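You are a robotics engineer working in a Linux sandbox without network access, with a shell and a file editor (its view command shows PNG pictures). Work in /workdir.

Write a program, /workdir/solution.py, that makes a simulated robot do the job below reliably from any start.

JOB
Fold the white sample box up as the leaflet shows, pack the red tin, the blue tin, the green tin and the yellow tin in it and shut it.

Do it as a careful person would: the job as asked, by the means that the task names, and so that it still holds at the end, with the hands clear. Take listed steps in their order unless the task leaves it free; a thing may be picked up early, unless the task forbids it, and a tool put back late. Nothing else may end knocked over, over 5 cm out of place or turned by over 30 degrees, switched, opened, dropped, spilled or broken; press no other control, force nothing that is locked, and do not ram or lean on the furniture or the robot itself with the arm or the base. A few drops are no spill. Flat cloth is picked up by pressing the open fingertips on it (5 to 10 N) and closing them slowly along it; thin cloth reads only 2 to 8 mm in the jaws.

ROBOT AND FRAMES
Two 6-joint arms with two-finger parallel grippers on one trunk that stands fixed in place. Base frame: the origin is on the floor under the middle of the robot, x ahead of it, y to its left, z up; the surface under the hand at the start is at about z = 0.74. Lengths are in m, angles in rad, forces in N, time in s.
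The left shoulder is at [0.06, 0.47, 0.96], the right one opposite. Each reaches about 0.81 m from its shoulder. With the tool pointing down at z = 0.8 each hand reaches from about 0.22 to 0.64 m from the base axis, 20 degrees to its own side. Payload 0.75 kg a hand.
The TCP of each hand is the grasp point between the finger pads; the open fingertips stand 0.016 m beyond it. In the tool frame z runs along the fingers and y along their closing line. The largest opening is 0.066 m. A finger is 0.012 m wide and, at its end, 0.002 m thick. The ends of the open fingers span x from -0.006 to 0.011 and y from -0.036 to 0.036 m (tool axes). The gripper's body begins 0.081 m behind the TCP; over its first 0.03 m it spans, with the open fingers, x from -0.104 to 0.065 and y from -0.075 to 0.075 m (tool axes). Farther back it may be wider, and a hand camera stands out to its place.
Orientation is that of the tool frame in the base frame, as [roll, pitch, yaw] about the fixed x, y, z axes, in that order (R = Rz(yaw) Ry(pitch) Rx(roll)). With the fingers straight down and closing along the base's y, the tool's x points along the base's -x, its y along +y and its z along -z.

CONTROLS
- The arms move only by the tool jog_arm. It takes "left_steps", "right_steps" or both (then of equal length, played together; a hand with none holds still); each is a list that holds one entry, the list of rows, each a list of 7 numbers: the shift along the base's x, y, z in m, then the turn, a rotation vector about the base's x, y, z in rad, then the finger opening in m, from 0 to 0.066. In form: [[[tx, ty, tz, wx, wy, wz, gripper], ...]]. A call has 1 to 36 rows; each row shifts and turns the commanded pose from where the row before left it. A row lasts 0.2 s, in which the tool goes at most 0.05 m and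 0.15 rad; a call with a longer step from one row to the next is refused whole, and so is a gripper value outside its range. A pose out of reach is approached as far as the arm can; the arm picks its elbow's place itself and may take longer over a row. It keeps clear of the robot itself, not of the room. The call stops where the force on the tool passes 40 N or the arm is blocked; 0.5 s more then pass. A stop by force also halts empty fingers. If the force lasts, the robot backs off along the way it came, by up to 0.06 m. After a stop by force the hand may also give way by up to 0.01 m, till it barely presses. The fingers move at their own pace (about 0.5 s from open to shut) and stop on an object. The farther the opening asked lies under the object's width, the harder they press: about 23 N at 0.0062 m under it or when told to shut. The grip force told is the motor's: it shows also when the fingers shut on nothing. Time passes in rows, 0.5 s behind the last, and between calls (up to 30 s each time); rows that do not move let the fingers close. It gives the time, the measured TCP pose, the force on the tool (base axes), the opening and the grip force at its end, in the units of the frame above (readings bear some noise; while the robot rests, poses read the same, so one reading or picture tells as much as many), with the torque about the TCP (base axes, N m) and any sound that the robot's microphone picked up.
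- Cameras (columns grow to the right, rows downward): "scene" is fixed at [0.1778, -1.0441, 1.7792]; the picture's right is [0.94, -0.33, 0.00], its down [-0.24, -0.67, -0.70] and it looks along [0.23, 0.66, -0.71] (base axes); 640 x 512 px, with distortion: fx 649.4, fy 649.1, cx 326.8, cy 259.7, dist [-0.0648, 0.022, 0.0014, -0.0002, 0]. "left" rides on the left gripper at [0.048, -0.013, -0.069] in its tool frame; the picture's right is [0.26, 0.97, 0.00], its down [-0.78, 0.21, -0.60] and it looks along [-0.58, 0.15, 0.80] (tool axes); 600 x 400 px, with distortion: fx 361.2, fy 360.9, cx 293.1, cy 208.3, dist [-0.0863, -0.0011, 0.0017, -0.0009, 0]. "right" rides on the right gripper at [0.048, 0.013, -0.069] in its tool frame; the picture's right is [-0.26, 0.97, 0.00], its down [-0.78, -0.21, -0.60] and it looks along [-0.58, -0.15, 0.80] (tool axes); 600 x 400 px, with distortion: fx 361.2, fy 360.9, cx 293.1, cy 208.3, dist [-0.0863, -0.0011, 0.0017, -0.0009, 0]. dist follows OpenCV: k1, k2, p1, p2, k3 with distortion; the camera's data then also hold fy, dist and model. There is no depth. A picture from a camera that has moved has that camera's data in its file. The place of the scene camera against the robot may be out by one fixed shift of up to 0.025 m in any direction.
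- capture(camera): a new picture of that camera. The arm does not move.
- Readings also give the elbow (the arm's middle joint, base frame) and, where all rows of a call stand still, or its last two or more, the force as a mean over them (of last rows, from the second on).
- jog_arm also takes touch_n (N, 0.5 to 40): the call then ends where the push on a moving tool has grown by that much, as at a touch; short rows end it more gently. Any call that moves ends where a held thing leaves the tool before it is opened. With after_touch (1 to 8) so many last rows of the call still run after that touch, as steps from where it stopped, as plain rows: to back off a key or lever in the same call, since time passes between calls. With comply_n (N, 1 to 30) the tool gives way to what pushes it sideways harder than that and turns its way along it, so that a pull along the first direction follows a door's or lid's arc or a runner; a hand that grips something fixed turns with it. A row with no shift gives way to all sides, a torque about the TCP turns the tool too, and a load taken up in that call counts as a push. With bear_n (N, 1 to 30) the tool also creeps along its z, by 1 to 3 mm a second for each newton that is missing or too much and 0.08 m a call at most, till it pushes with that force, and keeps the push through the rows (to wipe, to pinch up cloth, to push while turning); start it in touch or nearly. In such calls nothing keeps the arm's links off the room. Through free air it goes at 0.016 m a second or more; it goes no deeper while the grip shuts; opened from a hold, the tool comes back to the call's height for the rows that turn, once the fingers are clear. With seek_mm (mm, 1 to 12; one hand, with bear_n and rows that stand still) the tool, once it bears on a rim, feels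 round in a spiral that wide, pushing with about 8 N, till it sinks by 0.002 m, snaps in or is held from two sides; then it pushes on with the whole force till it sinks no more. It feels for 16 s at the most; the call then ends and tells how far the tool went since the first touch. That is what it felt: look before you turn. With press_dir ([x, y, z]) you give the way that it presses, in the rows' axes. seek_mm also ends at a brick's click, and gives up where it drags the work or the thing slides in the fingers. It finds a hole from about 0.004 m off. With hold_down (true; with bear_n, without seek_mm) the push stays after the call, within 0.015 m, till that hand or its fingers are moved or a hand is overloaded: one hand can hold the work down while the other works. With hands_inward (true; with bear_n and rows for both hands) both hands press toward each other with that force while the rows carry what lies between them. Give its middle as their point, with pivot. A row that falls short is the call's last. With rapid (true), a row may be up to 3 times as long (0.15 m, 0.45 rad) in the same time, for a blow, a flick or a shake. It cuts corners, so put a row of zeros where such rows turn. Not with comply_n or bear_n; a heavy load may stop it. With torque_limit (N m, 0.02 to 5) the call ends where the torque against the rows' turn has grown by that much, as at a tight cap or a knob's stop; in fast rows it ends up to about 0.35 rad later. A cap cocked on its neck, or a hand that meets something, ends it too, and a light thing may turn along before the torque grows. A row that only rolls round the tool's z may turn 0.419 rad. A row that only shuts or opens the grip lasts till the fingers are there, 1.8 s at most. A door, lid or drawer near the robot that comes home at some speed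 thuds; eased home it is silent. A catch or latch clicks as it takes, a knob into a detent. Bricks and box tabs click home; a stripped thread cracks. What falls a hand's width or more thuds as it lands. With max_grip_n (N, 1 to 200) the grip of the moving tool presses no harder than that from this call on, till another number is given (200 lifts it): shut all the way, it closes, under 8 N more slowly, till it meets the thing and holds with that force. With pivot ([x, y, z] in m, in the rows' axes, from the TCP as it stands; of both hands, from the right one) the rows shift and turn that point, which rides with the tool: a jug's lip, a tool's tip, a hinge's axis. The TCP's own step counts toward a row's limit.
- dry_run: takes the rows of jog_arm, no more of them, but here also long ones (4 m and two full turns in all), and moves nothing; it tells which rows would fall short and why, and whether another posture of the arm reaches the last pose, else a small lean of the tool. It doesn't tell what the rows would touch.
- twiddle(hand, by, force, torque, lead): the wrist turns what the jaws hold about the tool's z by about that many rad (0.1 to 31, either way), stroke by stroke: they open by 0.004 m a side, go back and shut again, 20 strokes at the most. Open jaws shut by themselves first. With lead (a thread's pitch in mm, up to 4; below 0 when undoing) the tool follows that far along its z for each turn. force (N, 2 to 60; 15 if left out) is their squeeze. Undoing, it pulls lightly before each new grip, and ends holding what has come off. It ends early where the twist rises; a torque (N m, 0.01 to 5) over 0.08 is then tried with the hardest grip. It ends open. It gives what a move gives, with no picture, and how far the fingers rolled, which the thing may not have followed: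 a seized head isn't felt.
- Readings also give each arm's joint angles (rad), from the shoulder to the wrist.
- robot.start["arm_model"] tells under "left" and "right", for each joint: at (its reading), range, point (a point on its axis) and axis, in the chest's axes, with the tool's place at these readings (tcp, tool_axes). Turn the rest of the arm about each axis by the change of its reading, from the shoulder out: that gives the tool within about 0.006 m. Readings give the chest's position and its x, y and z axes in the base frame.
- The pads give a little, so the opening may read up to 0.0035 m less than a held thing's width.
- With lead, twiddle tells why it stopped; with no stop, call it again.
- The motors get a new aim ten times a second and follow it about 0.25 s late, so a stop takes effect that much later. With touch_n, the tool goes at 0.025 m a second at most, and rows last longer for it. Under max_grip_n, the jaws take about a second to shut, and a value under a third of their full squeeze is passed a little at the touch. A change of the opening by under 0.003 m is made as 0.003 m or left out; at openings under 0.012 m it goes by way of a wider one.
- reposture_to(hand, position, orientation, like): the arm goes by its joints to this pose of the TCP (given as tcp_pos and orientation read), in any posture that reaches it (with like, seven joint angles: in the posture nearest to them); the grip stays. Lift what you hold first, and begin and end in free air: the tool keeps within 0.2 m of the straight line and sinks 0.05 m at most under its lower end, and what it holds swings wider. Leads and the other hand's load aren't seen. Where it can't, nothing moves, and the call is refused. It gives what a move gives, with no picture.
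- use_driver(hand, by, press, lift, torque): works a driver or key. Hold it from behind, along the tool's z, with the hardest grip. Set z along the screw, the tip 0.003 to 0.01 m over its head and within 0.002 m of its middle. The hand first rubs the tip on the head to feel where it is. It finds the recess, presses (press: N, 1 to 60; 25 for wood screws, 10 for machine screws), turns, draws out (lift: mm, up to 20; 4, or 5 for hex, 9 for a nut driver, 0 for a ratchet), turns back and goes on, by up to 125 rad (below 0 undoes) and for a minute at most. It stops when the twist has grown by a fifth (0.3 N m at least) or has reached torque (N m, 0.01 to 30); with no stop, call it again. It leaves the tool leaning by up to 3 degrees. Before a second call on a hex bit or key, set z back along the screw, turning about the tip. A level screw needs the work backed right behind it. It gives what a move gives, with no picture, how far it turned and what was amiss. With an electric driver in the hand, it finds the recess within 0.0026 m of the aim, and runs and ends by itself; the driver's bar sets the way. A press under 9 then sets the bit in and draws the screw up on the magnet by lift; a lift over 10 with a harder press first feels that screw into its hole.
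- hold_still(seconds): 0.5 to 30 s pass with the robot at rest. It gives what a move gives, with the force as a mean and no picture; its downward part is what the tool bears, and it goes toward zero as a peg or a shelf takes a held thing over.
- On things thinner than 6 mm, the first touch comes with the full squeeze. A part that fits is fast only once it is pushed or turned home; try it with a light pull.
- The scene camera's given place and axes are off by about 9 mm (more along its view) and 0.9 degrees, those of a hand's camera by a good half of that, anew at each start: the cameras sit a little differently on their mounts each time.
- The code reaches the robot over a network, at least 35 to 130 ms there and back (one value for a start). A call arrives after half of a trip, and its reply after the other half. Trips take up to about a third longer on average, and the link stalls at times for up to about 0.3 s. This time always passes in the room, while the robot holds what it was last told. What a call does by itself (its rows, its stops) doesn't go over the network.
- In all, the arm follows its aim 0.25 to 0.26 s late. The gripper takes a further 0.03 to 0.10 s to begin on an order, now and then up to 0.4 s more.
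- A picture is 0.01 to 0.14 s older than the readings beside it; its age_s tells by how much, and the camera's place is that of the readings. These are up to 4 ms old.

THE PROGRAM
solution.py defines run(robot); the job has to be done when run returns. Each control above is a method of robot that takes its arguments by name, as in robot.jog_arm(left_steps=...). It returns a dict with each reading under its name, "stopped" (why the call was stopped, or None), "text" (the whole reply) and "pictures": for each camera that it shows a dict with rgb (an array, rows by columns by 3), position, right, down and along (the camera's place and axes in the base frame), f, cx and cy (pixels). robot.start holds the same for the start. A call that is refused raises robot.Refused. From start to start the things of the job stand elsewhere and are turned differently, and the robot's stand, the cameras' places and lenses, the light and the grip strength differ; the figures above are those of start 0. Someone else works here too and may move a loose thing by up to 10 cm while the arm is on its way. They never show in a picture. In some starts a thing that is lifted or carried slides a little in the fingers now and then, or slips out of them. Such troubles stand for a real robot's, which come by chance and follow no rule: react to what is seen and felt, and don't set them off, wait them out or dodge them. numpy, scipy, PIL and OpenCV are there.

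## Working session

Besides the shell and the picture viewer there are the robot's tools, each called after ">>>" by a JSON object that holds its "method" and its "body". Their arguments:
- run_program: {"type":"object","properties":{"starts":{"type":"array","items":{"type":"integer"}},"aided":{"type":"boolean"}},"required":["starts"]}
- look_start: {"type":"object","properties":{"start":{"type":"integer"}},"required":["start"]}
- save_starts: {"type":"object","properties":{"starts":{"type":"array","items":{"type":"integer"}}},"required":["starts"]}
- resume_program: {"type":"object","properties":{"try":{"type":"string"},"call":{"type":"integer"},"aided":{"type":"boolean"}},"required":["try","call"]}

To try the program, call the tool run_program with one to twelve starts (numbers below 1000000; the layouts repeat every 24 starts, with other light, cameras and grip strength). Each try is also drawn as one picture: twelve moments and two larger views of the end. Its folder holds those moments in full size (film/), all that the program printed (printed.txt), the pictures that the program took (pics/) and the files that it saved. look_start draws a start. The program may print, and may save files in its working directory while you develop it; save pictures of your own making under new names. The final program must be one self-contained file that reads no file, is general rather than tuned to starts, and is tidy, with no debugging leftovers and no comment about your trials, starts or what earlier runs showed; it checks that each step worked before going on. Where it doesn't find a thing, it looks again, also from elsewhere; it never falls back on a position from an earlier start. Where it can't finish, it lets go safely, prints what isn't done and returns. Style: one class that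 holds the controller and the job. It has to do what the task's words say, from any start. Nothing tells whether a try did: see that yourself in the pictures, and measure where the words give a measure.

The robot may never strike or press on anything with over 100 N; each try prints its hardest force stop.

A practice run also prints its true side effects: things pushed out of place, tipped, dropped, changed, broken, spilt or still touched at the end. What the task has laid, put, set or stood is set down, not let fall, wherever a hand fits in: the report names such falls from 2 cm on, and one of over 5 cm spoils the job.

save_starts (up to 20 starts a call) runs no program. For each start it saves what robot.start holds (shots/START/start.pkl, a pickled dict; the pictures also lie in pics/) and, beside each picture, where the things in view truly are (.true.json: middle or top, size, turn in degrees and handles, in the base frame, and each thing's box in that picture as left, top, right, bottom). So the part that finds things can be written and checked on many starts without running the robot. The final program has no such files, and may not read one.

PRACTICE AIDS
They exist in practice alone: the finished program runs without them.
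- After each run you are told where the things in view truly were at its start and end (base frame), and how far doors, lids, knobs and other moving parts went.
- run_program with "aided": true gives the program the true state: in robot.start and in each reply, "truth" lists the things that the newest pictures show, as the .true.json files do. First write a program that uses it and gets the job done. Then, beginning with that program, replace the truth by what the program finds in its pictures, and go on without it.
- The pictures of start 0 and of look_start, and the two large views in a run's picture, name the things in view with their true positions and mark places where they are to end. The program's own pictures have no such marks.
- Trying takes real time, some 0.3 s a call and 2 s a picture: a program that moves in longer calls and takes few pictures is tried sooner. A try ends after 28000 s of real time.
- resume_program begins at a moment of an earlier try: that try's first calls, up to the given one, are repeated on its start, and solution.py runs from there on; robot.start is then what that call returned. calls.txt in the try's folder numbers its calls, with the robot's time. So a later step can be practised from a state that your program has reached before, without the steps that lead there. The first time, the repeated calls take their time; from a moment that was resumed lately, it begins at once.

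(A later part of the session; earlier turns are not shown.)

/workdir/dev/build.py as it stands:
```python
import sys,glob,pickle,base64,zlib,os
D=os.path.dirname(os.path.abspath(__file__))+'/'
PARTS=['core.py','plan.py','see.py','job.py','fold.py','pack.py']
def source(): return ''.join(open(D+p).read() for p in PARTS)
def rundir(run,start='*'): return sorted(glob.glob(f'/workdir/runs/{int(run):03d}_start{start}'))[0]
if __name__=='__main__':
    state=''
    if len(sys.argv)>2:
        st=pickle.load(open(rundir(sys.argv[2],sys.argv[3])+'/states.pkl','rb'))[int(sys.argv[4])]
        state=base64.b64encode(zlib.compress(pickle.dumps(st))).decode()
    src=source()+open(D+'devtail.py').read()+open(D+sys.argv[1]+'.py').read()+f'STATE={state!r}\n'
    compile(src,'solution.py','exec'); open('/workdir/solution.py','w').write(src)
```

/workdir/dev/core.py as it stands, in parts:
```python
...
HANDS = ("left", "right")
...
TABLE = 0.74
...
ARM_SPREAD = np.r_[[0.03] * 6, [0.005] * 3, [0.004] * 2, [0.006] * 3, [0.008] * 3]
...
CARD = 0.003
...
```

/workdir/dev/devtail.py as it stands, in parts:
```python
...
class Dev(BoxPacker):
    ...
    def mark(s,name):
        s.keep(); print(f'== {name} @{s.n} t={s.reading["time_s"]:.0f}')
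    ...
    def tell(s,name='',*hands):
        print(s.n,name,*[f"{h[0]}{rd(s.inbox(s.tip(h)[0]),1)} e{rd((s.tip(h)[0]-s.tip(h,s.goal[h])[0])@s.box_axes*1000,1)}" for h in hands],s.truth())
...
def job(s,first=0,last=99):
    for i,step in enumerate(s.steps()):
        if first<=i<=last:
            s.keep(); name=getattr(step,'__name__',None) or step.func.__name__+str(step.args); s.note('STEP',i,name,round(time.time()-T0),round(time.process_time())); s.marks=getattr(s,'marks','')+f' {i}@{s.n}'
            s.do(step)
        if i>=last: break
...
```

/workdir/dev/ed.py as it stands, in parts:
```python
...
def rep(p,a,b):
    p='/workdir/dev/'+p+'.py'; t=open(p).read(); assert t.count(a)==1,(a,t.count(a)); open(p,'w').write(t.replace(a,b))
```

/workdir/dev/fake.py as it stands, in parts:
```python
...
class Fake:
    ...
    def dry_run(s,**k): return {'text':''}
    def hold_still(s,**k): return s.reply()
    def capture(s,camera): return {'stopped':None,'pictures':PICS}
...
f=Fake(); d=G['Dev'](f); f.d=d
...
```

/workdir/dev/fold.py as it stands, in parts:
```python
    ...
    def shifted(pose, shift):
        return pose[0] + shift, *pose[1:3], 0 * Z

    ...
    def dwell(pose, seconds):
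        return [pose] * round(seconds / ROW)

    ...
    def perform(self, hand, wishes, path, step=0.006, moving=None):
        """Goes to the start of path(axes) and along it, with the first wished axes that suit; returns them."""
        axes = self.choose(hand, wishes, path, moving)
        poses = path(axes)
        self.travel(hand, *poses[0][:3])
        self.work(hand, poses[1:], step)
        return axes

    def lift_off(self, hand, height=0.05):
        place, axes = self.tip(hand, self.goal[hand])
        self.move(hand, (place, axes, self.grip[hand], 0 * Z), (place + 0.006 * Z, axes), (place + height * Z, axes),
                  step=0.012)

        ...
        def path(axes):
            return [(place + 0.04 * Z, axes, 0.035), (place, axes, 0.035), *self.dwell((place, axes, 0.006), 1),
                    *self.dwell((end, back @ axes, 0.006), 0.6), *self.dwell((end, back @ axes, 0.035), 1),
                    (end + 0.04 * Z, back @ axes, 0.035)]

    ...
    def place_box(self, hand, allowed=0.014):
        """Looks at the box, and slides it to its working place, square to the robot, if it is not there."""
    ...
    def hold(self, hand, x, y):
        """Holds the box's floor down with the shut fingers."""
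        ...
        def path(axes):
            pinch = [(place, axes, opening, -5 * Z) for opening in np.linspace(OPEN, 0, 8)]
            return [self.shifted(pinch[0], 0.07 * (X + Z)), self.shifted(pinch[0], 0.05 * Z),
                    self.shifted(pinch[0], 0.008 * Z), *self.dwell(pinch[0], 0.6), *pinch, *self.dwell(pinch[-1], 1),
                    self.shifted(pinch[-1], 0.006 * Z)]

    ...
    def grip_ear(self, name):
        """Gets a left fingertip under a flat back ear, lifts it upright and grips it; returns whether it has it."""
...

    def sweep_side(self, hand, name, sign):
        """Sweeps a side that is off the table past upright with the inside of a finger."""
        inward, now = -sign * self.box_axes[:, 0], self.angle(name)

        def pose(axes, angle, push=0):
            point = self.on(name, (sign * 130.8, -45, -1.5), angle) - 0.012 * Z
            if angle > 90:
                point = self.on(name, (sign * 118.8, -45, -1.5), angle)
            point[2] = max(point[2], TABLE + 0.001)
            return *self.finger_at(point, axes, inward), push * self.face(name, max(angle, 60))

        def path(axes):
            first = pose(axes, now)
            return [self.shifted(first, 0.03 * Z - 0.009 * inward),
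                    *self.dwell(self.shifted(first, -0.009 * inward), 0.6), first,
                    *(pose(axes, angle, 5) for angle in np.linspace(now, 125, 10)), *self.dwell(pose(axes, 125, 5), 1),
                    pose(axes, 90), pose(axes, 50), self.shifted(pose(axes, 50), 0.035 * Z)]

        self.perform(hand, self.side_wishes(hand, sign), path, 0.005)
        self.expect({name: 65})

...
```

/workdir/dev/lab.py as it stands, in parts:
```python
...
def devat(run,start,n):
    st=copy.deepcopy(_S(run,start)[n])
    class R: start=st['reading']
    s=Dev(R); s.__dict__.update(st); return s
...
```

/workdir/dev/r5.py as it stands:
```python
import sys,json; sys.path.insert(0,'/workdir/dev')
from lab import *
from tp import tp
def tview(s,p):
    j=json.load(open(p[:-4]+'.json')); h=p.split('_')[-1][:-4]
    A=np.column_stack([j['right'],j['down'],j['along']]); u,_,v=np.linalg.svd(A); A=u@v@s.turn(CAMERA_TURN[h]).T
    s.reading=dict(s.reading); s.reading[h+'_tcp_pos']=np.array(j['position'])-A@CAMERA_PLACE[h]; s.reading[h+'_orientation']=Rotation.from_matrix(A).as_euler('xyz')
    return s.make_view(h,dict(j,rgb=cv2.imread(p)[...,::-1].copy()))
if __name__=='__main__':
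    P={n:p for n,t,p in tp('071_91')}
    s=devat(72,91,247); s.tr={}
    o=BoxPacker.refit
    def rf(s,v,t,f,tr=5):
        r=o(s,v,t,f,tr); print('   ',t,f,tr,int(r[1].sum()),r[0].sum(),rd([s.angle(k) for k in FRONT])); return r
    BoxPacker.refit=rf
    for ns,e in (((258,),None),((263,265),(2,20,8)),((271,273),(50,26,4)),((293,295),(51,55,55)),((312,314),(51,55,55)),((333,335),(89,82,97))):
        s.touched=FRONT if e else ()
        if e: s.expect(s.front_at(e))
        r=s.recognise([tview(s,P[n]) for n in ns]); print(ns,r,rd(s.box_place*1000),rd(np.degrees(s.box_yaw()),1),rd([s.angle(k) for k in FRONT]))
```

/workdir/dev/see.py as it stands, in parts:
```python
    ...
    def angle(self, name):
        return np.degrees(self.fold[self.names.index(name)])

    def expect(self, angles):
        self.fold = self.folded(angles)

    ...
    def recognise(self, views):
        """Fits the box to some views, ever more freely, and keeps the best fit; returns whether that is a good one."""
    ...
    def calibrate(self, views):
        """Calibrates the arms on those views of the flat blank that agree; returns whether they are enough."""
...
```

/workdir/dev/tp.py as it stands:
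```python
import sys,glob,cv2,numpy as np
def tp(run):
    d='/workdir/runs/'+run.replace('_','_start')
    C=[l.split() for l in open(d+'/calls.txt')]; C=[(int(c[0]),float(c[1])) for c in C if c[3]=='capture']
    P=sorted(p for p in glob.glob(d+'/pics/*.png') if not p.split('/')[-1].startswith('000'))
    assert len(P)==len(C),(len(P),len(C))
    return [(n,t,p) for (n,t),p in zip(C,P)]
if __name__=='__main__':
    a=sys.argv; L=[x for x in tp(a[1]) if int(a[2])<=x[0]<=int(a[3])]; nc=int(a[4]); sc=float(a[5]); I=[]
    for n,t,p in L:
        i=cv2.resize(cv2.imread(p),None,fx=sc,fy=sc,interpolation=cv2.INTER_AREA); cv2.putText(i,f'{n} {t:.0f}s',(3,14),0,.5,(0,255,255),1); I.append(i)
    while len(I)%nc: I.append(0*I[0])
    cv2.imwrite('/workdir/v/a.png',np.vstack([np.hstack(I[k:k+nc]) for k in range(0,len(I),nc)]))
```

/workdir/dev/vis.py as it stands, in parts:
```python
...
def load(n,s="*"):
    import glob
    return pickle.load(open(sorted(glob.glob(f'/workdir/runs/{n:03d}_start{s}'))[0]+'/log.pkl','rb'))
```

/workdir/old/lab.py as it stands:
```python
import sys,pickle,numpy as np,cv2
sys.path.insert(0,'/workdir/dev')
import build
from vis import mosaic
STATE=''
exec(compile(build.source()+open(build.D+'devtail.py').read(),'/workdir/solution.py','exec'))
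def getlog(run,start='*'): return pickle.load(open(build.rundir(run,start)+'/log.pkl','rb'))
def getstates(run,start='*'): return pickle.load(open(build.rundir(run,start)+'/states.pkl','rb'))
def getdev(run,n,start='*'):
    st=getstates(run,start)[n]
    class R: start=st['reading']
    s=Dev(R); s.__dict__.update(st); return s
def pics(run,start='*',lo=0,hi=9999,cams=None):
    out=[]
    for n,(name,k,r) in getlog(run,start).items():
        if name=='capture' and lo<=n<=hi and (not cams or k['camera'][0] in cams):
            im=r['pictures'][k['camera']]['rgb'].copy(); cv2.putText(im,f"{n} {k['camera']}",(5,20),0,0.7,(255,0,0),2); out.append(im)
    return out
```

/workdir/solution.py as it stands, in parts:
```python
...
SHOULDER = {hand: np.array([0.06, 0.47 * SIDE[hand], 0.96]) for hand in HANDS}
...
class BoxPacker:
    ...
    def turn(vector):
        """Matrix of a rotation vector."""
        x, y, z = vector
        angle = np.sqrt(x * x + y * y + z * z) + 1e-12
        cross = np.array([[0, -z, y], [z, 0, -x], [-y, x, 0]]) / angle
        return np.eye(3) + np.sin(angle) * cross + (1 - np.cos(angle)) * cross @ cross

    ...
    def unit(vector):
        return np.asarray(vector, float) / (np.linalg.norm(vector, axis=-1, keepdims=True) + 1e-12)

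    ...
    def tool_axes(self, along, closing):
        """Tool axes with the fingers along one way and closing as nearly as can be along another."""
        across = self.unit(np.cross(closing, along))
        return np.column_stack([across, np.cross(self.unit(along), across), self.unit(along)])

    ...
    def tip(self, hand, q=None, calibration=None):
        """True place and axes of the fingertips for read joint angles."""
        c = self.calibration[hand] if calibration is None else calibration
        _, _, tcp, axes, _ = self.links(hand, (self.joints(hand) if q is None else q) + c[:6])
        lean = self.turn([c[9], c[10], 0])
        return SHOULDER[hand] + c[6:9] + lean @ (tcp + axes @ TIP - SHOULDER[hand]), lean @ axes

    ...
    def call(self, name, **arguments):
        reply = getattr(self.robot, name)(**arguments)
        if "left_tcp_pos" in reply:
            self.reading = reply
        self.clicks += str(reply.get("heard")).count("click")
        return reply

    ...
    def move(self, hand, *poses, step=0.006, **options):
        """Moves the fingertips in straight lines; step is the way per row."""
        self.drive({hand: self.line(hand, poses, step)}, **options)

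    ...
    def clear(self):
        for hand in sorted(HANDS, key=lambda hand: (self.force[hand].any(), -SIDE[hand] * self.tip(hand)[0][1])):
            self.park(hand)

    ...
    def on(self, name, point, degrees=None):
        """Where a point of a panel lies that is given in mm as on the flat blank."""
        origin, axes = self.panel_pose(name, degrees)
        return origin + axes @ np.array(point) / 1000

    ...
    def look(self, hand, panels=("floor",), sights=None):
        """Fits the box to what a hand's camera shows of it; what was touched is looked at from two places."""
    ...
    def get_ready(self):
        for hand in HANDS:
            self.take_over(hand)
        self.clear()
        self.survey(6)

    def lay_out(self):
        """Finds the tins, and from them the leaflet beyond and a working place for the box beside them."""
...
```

```bash
cd /workdir && cat > dev/r6.py <<'E'
import sys,json; sys.path.insert(0,'/workdir/dev')
from r5 import *
def setup(run,lo,hi):
    P={n:p for n,t,p in tp(run)}
    s=devat(94,2,213); s.tr={}; s.note=lambda *a:None
    s.calibration={h:np.zeros(len(ARM_SPREAD)) for h in HANDS}
    s.fold=np.zeros(len(s.names)); s.touched=(); s.expect({'back ear right':55})
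    s.box_place=np.array([.4,-.005,TABLE+CARD/2]); s.box_axes=np.eye(3)
    s.reading=dict(s.reading,left_grip_width=.066,right_grip_width=.066)
    V=[tview(s,P[n]) for n in P if lo<=n<=hi]
    print(run,len(V),s.calibrate(V),rd(s.box_place*1000))
    return s,P
for run,lo,hi,pairs in (('095_146',150,190,[(250,252),(258,260),(266,268),(274,276),(302,304),(310,312),(318,320),(326,328)]),('095_98',122,161,[(221,223),(229,231)]),('095_122',125,165,[(225,227),(233,235)])):
    s,P=setup(run,lo,hi)
    s.expect({'side left':25})
    for ns in pairs:
        s.touched=('back ear right','side right'); s.expect({'back ear right':-10,'side right':52})
        r=s.recognise([tview(s,P[n]) for n in ns]); print(ns,r,rd(s.box_place*1000),rd([s.angle(k) for k in ('back ear right','side right','front ear right','side left')],1),flush=True)
E
timeout 560 python3 dev/r6.py
```

```text
095_146 19 True [396, -5, 741]
(250, 252) True [397, -7, 742] [5.3, 52.5, 0.7, 25.0]
(258, 260) True [398, -7, 741] [5.3, 53.1, 1.5, 25.5]
(266, 268) True [398, -7, 741] [5.3, 53.4, 1.9, 26.6]
(274, 276) True [398, -7, 741] [5.2, 53.4, 1.8, 27.4]
(302, 304) True [399, -9, 741] [5.1, 53.3, 1.7, 27.9]
(310, 312) True [399, -8, 741] [5.2, 53.3, 1.7, 28.2]
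(318, 320) True [399, -8, 741] [5.2, 53.4, 1.4, 28.4]
(326, 328) True [399, -9, 741] [5.1, 53.4, 1.5, 28.4]
095_98 19 True [393, -6, 741]
(221, 223) True [396, -10, 741] [5.0, 52.2, 1.0, 25.9]
(229, 231) True [396, -10, 741] [-7.0, 51.5, 1.2, 26.9]
095_122 19 True [396, -7, 741]
(225, 227) True [398, -10, 741] [5.0, 51.9, 0.7, 22.1]
(233, 235) True [399, -10, 742] [-6.0, 51.5, 0.9, 20.2]
```

```bash
cd /workdir && ls runs/095_start146/film; python3 - <<'E'
import glob,cv2,numpy as np
F=sorted(glob.glob('/workdir/runs/095_start146/film/*'))
I=[cv2.imread(f) for f in F]; print([(f.split('/')[-1],i.shape) for f,i in zip(F,I)])
E
sed -n 240,262p runs/095_start146/calls.txt | tr '\n' ';'; echo; sed -n 212,232p runs/095_start98/calls.txt | tr '\n' ';'; echo
```

```text
00_0s.png
01_46s.png
02_76s.png
03_130s.png
04_194s.png
05_255s.png
06_362s.png
07_464s.png
08_656s.png
09_904s.png
10_1002s.png
11_1114s.png
[('00_0s.png', (400, 640, 3)), ('01_46s.png', (400, 640, 3)), ('02_76s.png', (400, 640, 3)), ('03_130s.png', (400, 640, 3)), ('04_194s.png', (400, 640, 3)), ('05_255s.png', (400, 640, 3)), ('06_362s.png', (400, 640, 3)), ('07_464s.png', (400, 640, 3)), ('08_656s.png', (400, 640, 3)), ('09_904s.png', (400, 640, 3)), ('10_1002s.png', (400, 640, 3)), ('11_1114s.png', (400, 640, 3))]
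240 745.2 s jog_arm;241 747.4 s jog_arm;242 748.5 s jog_arm;243 754.0 s jog_arm;244 754.0 s capture;245 760.8 s jog_arm;246 769.2 s jog_arm;247 775.6 s jog_arm;248 783.4 s jog_arm;249 784.2 s jog_arm;250 784.2 s capture;251 790.1 s jog_arm;252 790.1 s capture;253 797.8 s jog_arm;254 806.1 s jog_arm;255 810.9 s jog_arm;256 819.0 s jog_arm;257 819.7 s jog_arm;258 819.8 s capture;259 825.6 s jog_arm;260 825.7 s capture;261 833.0 s jog_arm;262 841.3 s jog_arm;
212 667.3 s jog_arm;213 668.5 s jog_arm;214 674.0 s jog_arm;215 674.0 s capture;216 681.0 s jog_arm;217 689.4 s jog_arm;218 695.8 s jog_arm;219 703.7 s jog_arm;220 704.5 s jog_arm;221 704.6 s capture;222 710.5 s jog_arm;223 710.6 s capture;224 718.5 s jog_arm;225 726.9 s jog_arm;226 732.0 s jog_arm;227 739.9 s jog_arm;228 740.6 s jog_arm;229 740.7 s capture;230 746.6 s jog_arm;231 746.7 s capture;232 754.5 s jog_arm;
```

```bash
cd /workdir; cat dev/xo.py; echo ----; cat dev/xa.py; echo ----; sed -n 90,200p dev/devtail.py | cut -c1-260; cat dev/ed.py dev/f.sh
```

```text
def shirt(s):
    t=s.tr.get('blue work t-shirt')
    return rd((np.subtract(t['centre'][:2],[.716,-.02]))*1000) if t else ''
def exp(s):
    global LIMIT,MAXSTOP; LIMIT=3300; MAXSTOP=10
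    v=round(s.reading['left_tcp_pos'][0]*1e4)%2; print('variant',v)
    if v: Dev.flatten_ear=lambda *a:None
    for name in('grip_ear','draw_blank','flatten_ear','pull_cloth','turn_ear'):
        def wrap(*a,f=getattr(Dev,name),name=name):
            r=f(*a)
            if name!='turn_ear' or len(a)>4: s.tell(f'{name} {r} {shirt(s)} {time.time()-T0:.0f}s')
            return r
        setattr(Dev,name,wrap)
    job(s,0,2); s.mark('brought')
    LIMIT=9000
    Dev.do=lambda s,step:step()
    job(s,3,6); s.mark('sides'); s.tell()
    del Dev.do
    job(s,7)
----
def exp(s):
    global CHEAT,MAXSTOP; CHEAT=False; MAXSTOP=10
    job(s)
----
        print(s.n,'LETGO',sys.exc_info()[1],[f.name for f in traceback.extract_tb(sys.exc_info()[2])][2:-1]); super().let_go()
    def scene(s): s.call('capture',camera='scene')
    def inbox(s,p): return (p-s.box_place)@s.box_axes*1000+[0,0,1.5]
    def truth(s):
        b=s.tr.get('white sample box')
        if not b: return ''
        return f"box {rd(np.array(b['centre'])*1000)} y{b['yaw']:.0f} t{b['tilt']:.0f} "+' '.join(f"{SHORT.get(TN.get(k,k),TN.get(k,k))}{'' if t['n']==s.n else '?'}={t['now']:.0f}" for k,t in s.tr.items() if 'now' in t and abs(t['now'])>=1)
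    def tell(s,name='',*hands):
        print(s.n,name,*[f"{h[0]}{rd(s.inbox(s.tip(h)[0]),1)} e{rd((s.tip(h)[0]-s.tip(h,s.goal[h])[0])@s.box_axes*1000,1)}" for h in hands],s.truth())
    def use_truth(s):
        for k,t in s.tr.items():
            if k in TN and t['n']>=getattr(s,'acted',0): s.expect({TN[k]:t['now']})
        p,y=s.true_pose(); d,dy,c=getattr(s,'gauge',(np.array([.0028,-.0023,0]),-0.006,np.array([.433,.072,0])))
        s.box_place=c+s.turn(Z*dy)@(p-c)+d; s.box_place[2]=TABLE+CARD/2; s.box_axes=s.turn(Z*(y+dy))
    def true_pose(s):
        b=s.tr['white sample box']; P=[(np.zeros(3),b['centre'])]+[(s.creases[s.names.index(TN[k])][0],t['pivot']) for k,t in s.tr.items() if k in('left side','right side','front wall','back wall') and t['n']==b['n']]
        a,w=np.array(P).transpose(1,0,2); a0,w0=a-a.mean(0),w-w.mean(0); y0=np.radians(b['yaw'])
        y=np.arctan2((a0[:,0]*w0[:,1]-a0[:,1]*w0[:,0]).sum()+0.003*np.sin(y0),(a0*w0)[:,:2].sum()+0.003*np.cos(y0))
        return w.mean(0)-s.turn(Z*y)@a.mean(0),y
    def fit_arms(s,*a):
        r=super().fit_arms(*a); s.note('fit',rd(np.array(r)*100)); return r
    def calibrate(s,views):
        r=super().calibrate(views); s.note('calib',r,len(views))
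        if s.tr: p,y=s.true_pose(); s.gauge=(s.box_place-p,s.box_yaw()-y,p); s.note('gauge',s.gauge)
        for h in HANDS: s.note(h,rd(np.degrees(s.calibration[h][:6]),1),rd(s.calibration[h][6:]*1000,1))
        return r
    def save(s):
        pickle.dump(s.log,open('log.pkl','wb')); pickle.dump(s.states,open('states.pkl','wb')); open('notes.txt','w').write('\n'.join(s.notes)+'\n')
def job(s,first=0,last=99):
    for i,step in enumerate(s.steps()):
        if first<=i<=last:
            s.keep(); name=getattr(step,'__name__',None) or step.func.__name__+str(step.args); s.note('STEP',i,name,round(time.time()-T0),round(time.process_time())); s.marks=getattr(s,'marks','')+f' {i}@{s.n}'
            s.do(step)
        if i>=last: break
def run(robot):
    s=Dev(robot)
    try: exp(s)
    except Exception: print('\n'.join(l for l in traceback.format_exc().split('\n') if not l.startswith('    ')).replace('\n  File "solution.py", line','')[-300:])
    finally: print(getattr(s,'marks','')); s.tell(); s.mark('end'); s.save()
def sub(p,a,b,new):
    p='/workdir/dev/'+p+'.py'; t=open(p).read(); i=t.index(a); j=t.index(b,i) if b else len(t); open(p,'w').write(t[:i]+new+t[j:])
def rep(p,a,b):
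    p='/workdir/dev/'+p+'.py'; t=open(p).read(); assert t.count(a)==1,(a,t.count(a)); open(p,'w').write(t.replace(a,b))
#!/bin/bash
python3 /workdir/dev/fake.py "$@" 2>&1 | grep -e why -e Unf -e '!!' -e Error -e ==
```

```bash
cd /workdir && cp dev/fold.py old/fold_tidy3.py && python3 - <<'E'
import sys; sys.path.insert(0,'dev')
from ed import rep
rep('fold','lambda: self.turn_ear if self.angle(ear) > 0 else None, ear, name, -45, -10, tries=4)','lambda: self.turn_ear if self.angle(ear) > 11 else None, ear, name, -45, -10, tries=4)')
E
cat > dev/xq.py <<'E'

def gentle(self, hand, name, side, bent=148, rest=85):
    x, y = np.sign(self.outlines[self.names.index(name)].mean(0))
    first = max(self.angle(name), -10); back=min(self.angle(side)+8,90)
    def pose(axes, ear, wall, opening=0.001):
        return (self.on(name, (x * 119, y * 105, 0), {name: ear, side: wall}),
                axes @ self.turn(-Z * np.radians(x * y * max(ear, min(bent, -10)))), opening)
    def path(axes):
        start, end = pose(axes, self.angle(name), self.angle(side), 0.04), pose(axes, rest, back-8, 0.03)
        return [self.shifted(start, 0.03 * Z), *self.dwell(start, 0.4),
                *self.dwell(pose(axes, first, self.angle(side)), 0.8),
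                *(pose(axes, ear, 84) for ear in np.linspace(first, bent, 9)[1:]),
                *self.dwell(pose(axes, bent, 84), 4),
                *(pose(axes, ear, wall) for ear, wall in zip(np.linspace(bent, rest, 4)[1:], np.linspace(84,back,4)[1:])),
                *self.dwell(end, 0.8), self.shifted(end, 0.03 * Z)]
    away = self.unit((self.on(name, (x * 119, y * 78, 0)) - SHOULDER[hand]) * [1, 1, 0])
    wishes = [self.tool_axes(lean * away - Z, self.box_axes[:, 0]) for lean in (0, 0.05, 0.1, 0.15)]
    self.perform(hand, wishes, path)
    self.expect({name: rest})
def exp(s):
    global LIMIT,MAXSTOP; LIMIT=3300; MAXSTOP=6
    v=int(round(s.reading['left_tcp_pos'][0]*1e4)%3==0); print('variant',v)
    if v: Dev.turn_ear=gentle
    for name in('grip_ear','turn_ear','sweep_side','crease_side'):
        def wrap(*a,f=getattr(Dev,name),name=name):
            seen=s.angle('back ear right'); r=f(*a); s.tell(f'{name} seen {seen:.0f} {r}'); return r
        setattr(Dev,name,wrap)
    Dev.free_blank=lambda s:None
    s.get_ready(); s.lay_out(); s.place_box('left',0.009)
    s.hold("right", 40, -58); s.look("left"); s.bent_ear = "back ear right"
    s.grip_ear(s.bent_ear); s.call('hold_still',seconds=25)
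    s.move("left", *s.dwell((*s.tip("left", s.goal["left"]), 0.03, 0 * Z), 0.8)); s.lift_off("left"); s.expect({s.bent_ear: 55})
    s.clear(); s.mark('bent')
    Dev.do=lambda s,step:step()
    job(s,3,3); job(s,5,5)
E
python3 dev/build.py xq; sed -n 1,60p dev/fake.py | cut -c1-200
```

```text
"""dry test of an experiment with an ideal robot (no pictures)"""
import sys,pickle,numpy as np
from scipy.spatial.transform import Rotation as Ro
G={}; exec(compile(open('/workdir/solution.py').read(),'/workdir/solution.py','exec'),G)
class Fake:
    class Refused(Exception): pass
    def __init__(s): s.start={} if G['STATE'] else pickle.load(open('/workdir/shots/%s/start.pkl'%(sys.argv[1:] or ['7'])[0],'rb')); s.t=0
    def reply(s):
        r={'stopped':None,'text':'','time_s':s.t}; s.d.clicks=2
        for h in G['HANDS']:
            _,_,p,A,_=s.d.links(h,s.d.goal[h]); r[h+'_tcp_pos']=p; r[h+'_orientation']=Ro.from_matrix(A).as_euler('xyz'); r[h+'_grip_width']=s.d.grip[h] or 0.008; r[h+'_joint angles']=[0]*7
            r[h+'_mean force']=r[h+'_wrist_torque']=r[h+'_wrist_force']=[0,0,0]
            if s.d.joint_room(s.d.goal[h])<0: print('   !! joint room',h,s.d.goal[h])
            g=s.d.room_gap(s.d.hand_points(s.d.tip(h,s.d.goal[h]),0)[1])
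            if g<0.003: print('   !! room',h,round(g,4),s.d.n,G['rd'](s.d.inbox(s.d.tip(h,s.d.goal[h])[0])))
        gap=s.d.arm_gap(s.d.goal,s.d.grip)
        if gap<0.004: print('   !! arm gap',round(gap,3),s.d.n)
        return r
    def jog_arm(s,**k): s.t+=0.6+0.2*len((k.get('left_steps') or k.get('right_steps'))[0]); return s.reply()
    def reposture_to(s,**k): return s.reply()
    def dry_run(s,**k): return {'text':''}
    def hold_still(s,**k): return s.reply()
    def capture(s,camera): return {'stopped':None,'pictures':PICS}
PICS=pickle.load(open('/workdir/shots/7/start.pkl','rb'))['pictures']
f=Fake(); d=G['Dev'](f); f.d=d
if not G['STATE']:
    import json,glob
    K=(sys.argv[1:] or ['7'])[0]
    B=[t for fn in glob.glob(f'/workdir/shots/{K}/pics/*.true.json') for t in (lambda j:j if isinstance(j,list) else j.get('things',j))(json.load(open(fn))) if t['name']=='white sample box'][0]
    def sight(v):
        if d.box_place[0]==0: d.box_place=np.r_[B['centre'][:2],.7415]; d.box_axes=d.turn([0,0,np.radians(B['yaw'])])
        return True
    def cloth(s,views):
        y={'2':60,'5':-80,'11':70,'15':40,'16':180,'20':100,'22':60}.get(K)
        s.cl=getattr(s,'cl',0)+1
        if y is None or s.cl>1: return np.zeros((0,3)),np.zeros(0)
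        return np.array([s.at(x,y,3) for x in(120,125,130,152)]),np.array([-.01,-.005,0,.022])
    G['Dev'].find_cloth=cloth
    G['Dev'].sight_blank=lambda s,v,t:sight(v); G['Dev'].calibrate=lambda s,v:[1]
G['Dev'].recognise=lambda *a,**k:True
TY=float((sys.argv[2:] or [-.24])[0]); TX=float((sys.argv[3:] or [.4])[0])
def st(s,v):
    for i,c in enumerate(G['TINS']): s.tins.setdefault(c,np.array([TX+.078*i,TY]))
    return {c:(1,p) for c,p in s.tins.items()}
G['Dev'].sight_tins=st; G['Dev'].has_tin=lambda s:True
if G['STATE'] and d.tr and getattr(d,'cheat',True): d.use_truth()
G['Dev'].use_truth=lambda *a,**k:None
try: G['exp'](d)
finally: print('==',getattr(d,'marks',''),d.n,round(f.t))
```

```bash
cd /workdir && timeout 400 dev/f.sh 7; python3 - <<'E'
import pickle,glob
for k in (0,1,3,4,6,7,8,9,10,12,13,14):
    try:
        r=pickle.load(open(f'/workdir/shots/{k}/start.pkl','rb')); print(k,int(round(r['left_tcp_pos'][0]*1e4)%3==0),end='; ')
    except Exception as e: print(k,'?',end='; ')
E
```

```text
== bent @61 t=151
==  3@61 5@79 132 356
0 1; 1 1; 3 0; 4 0; 6 0; 7 1; 8 1; 9 1; 10 0; 12 0; 13 1; 14 1; 
```

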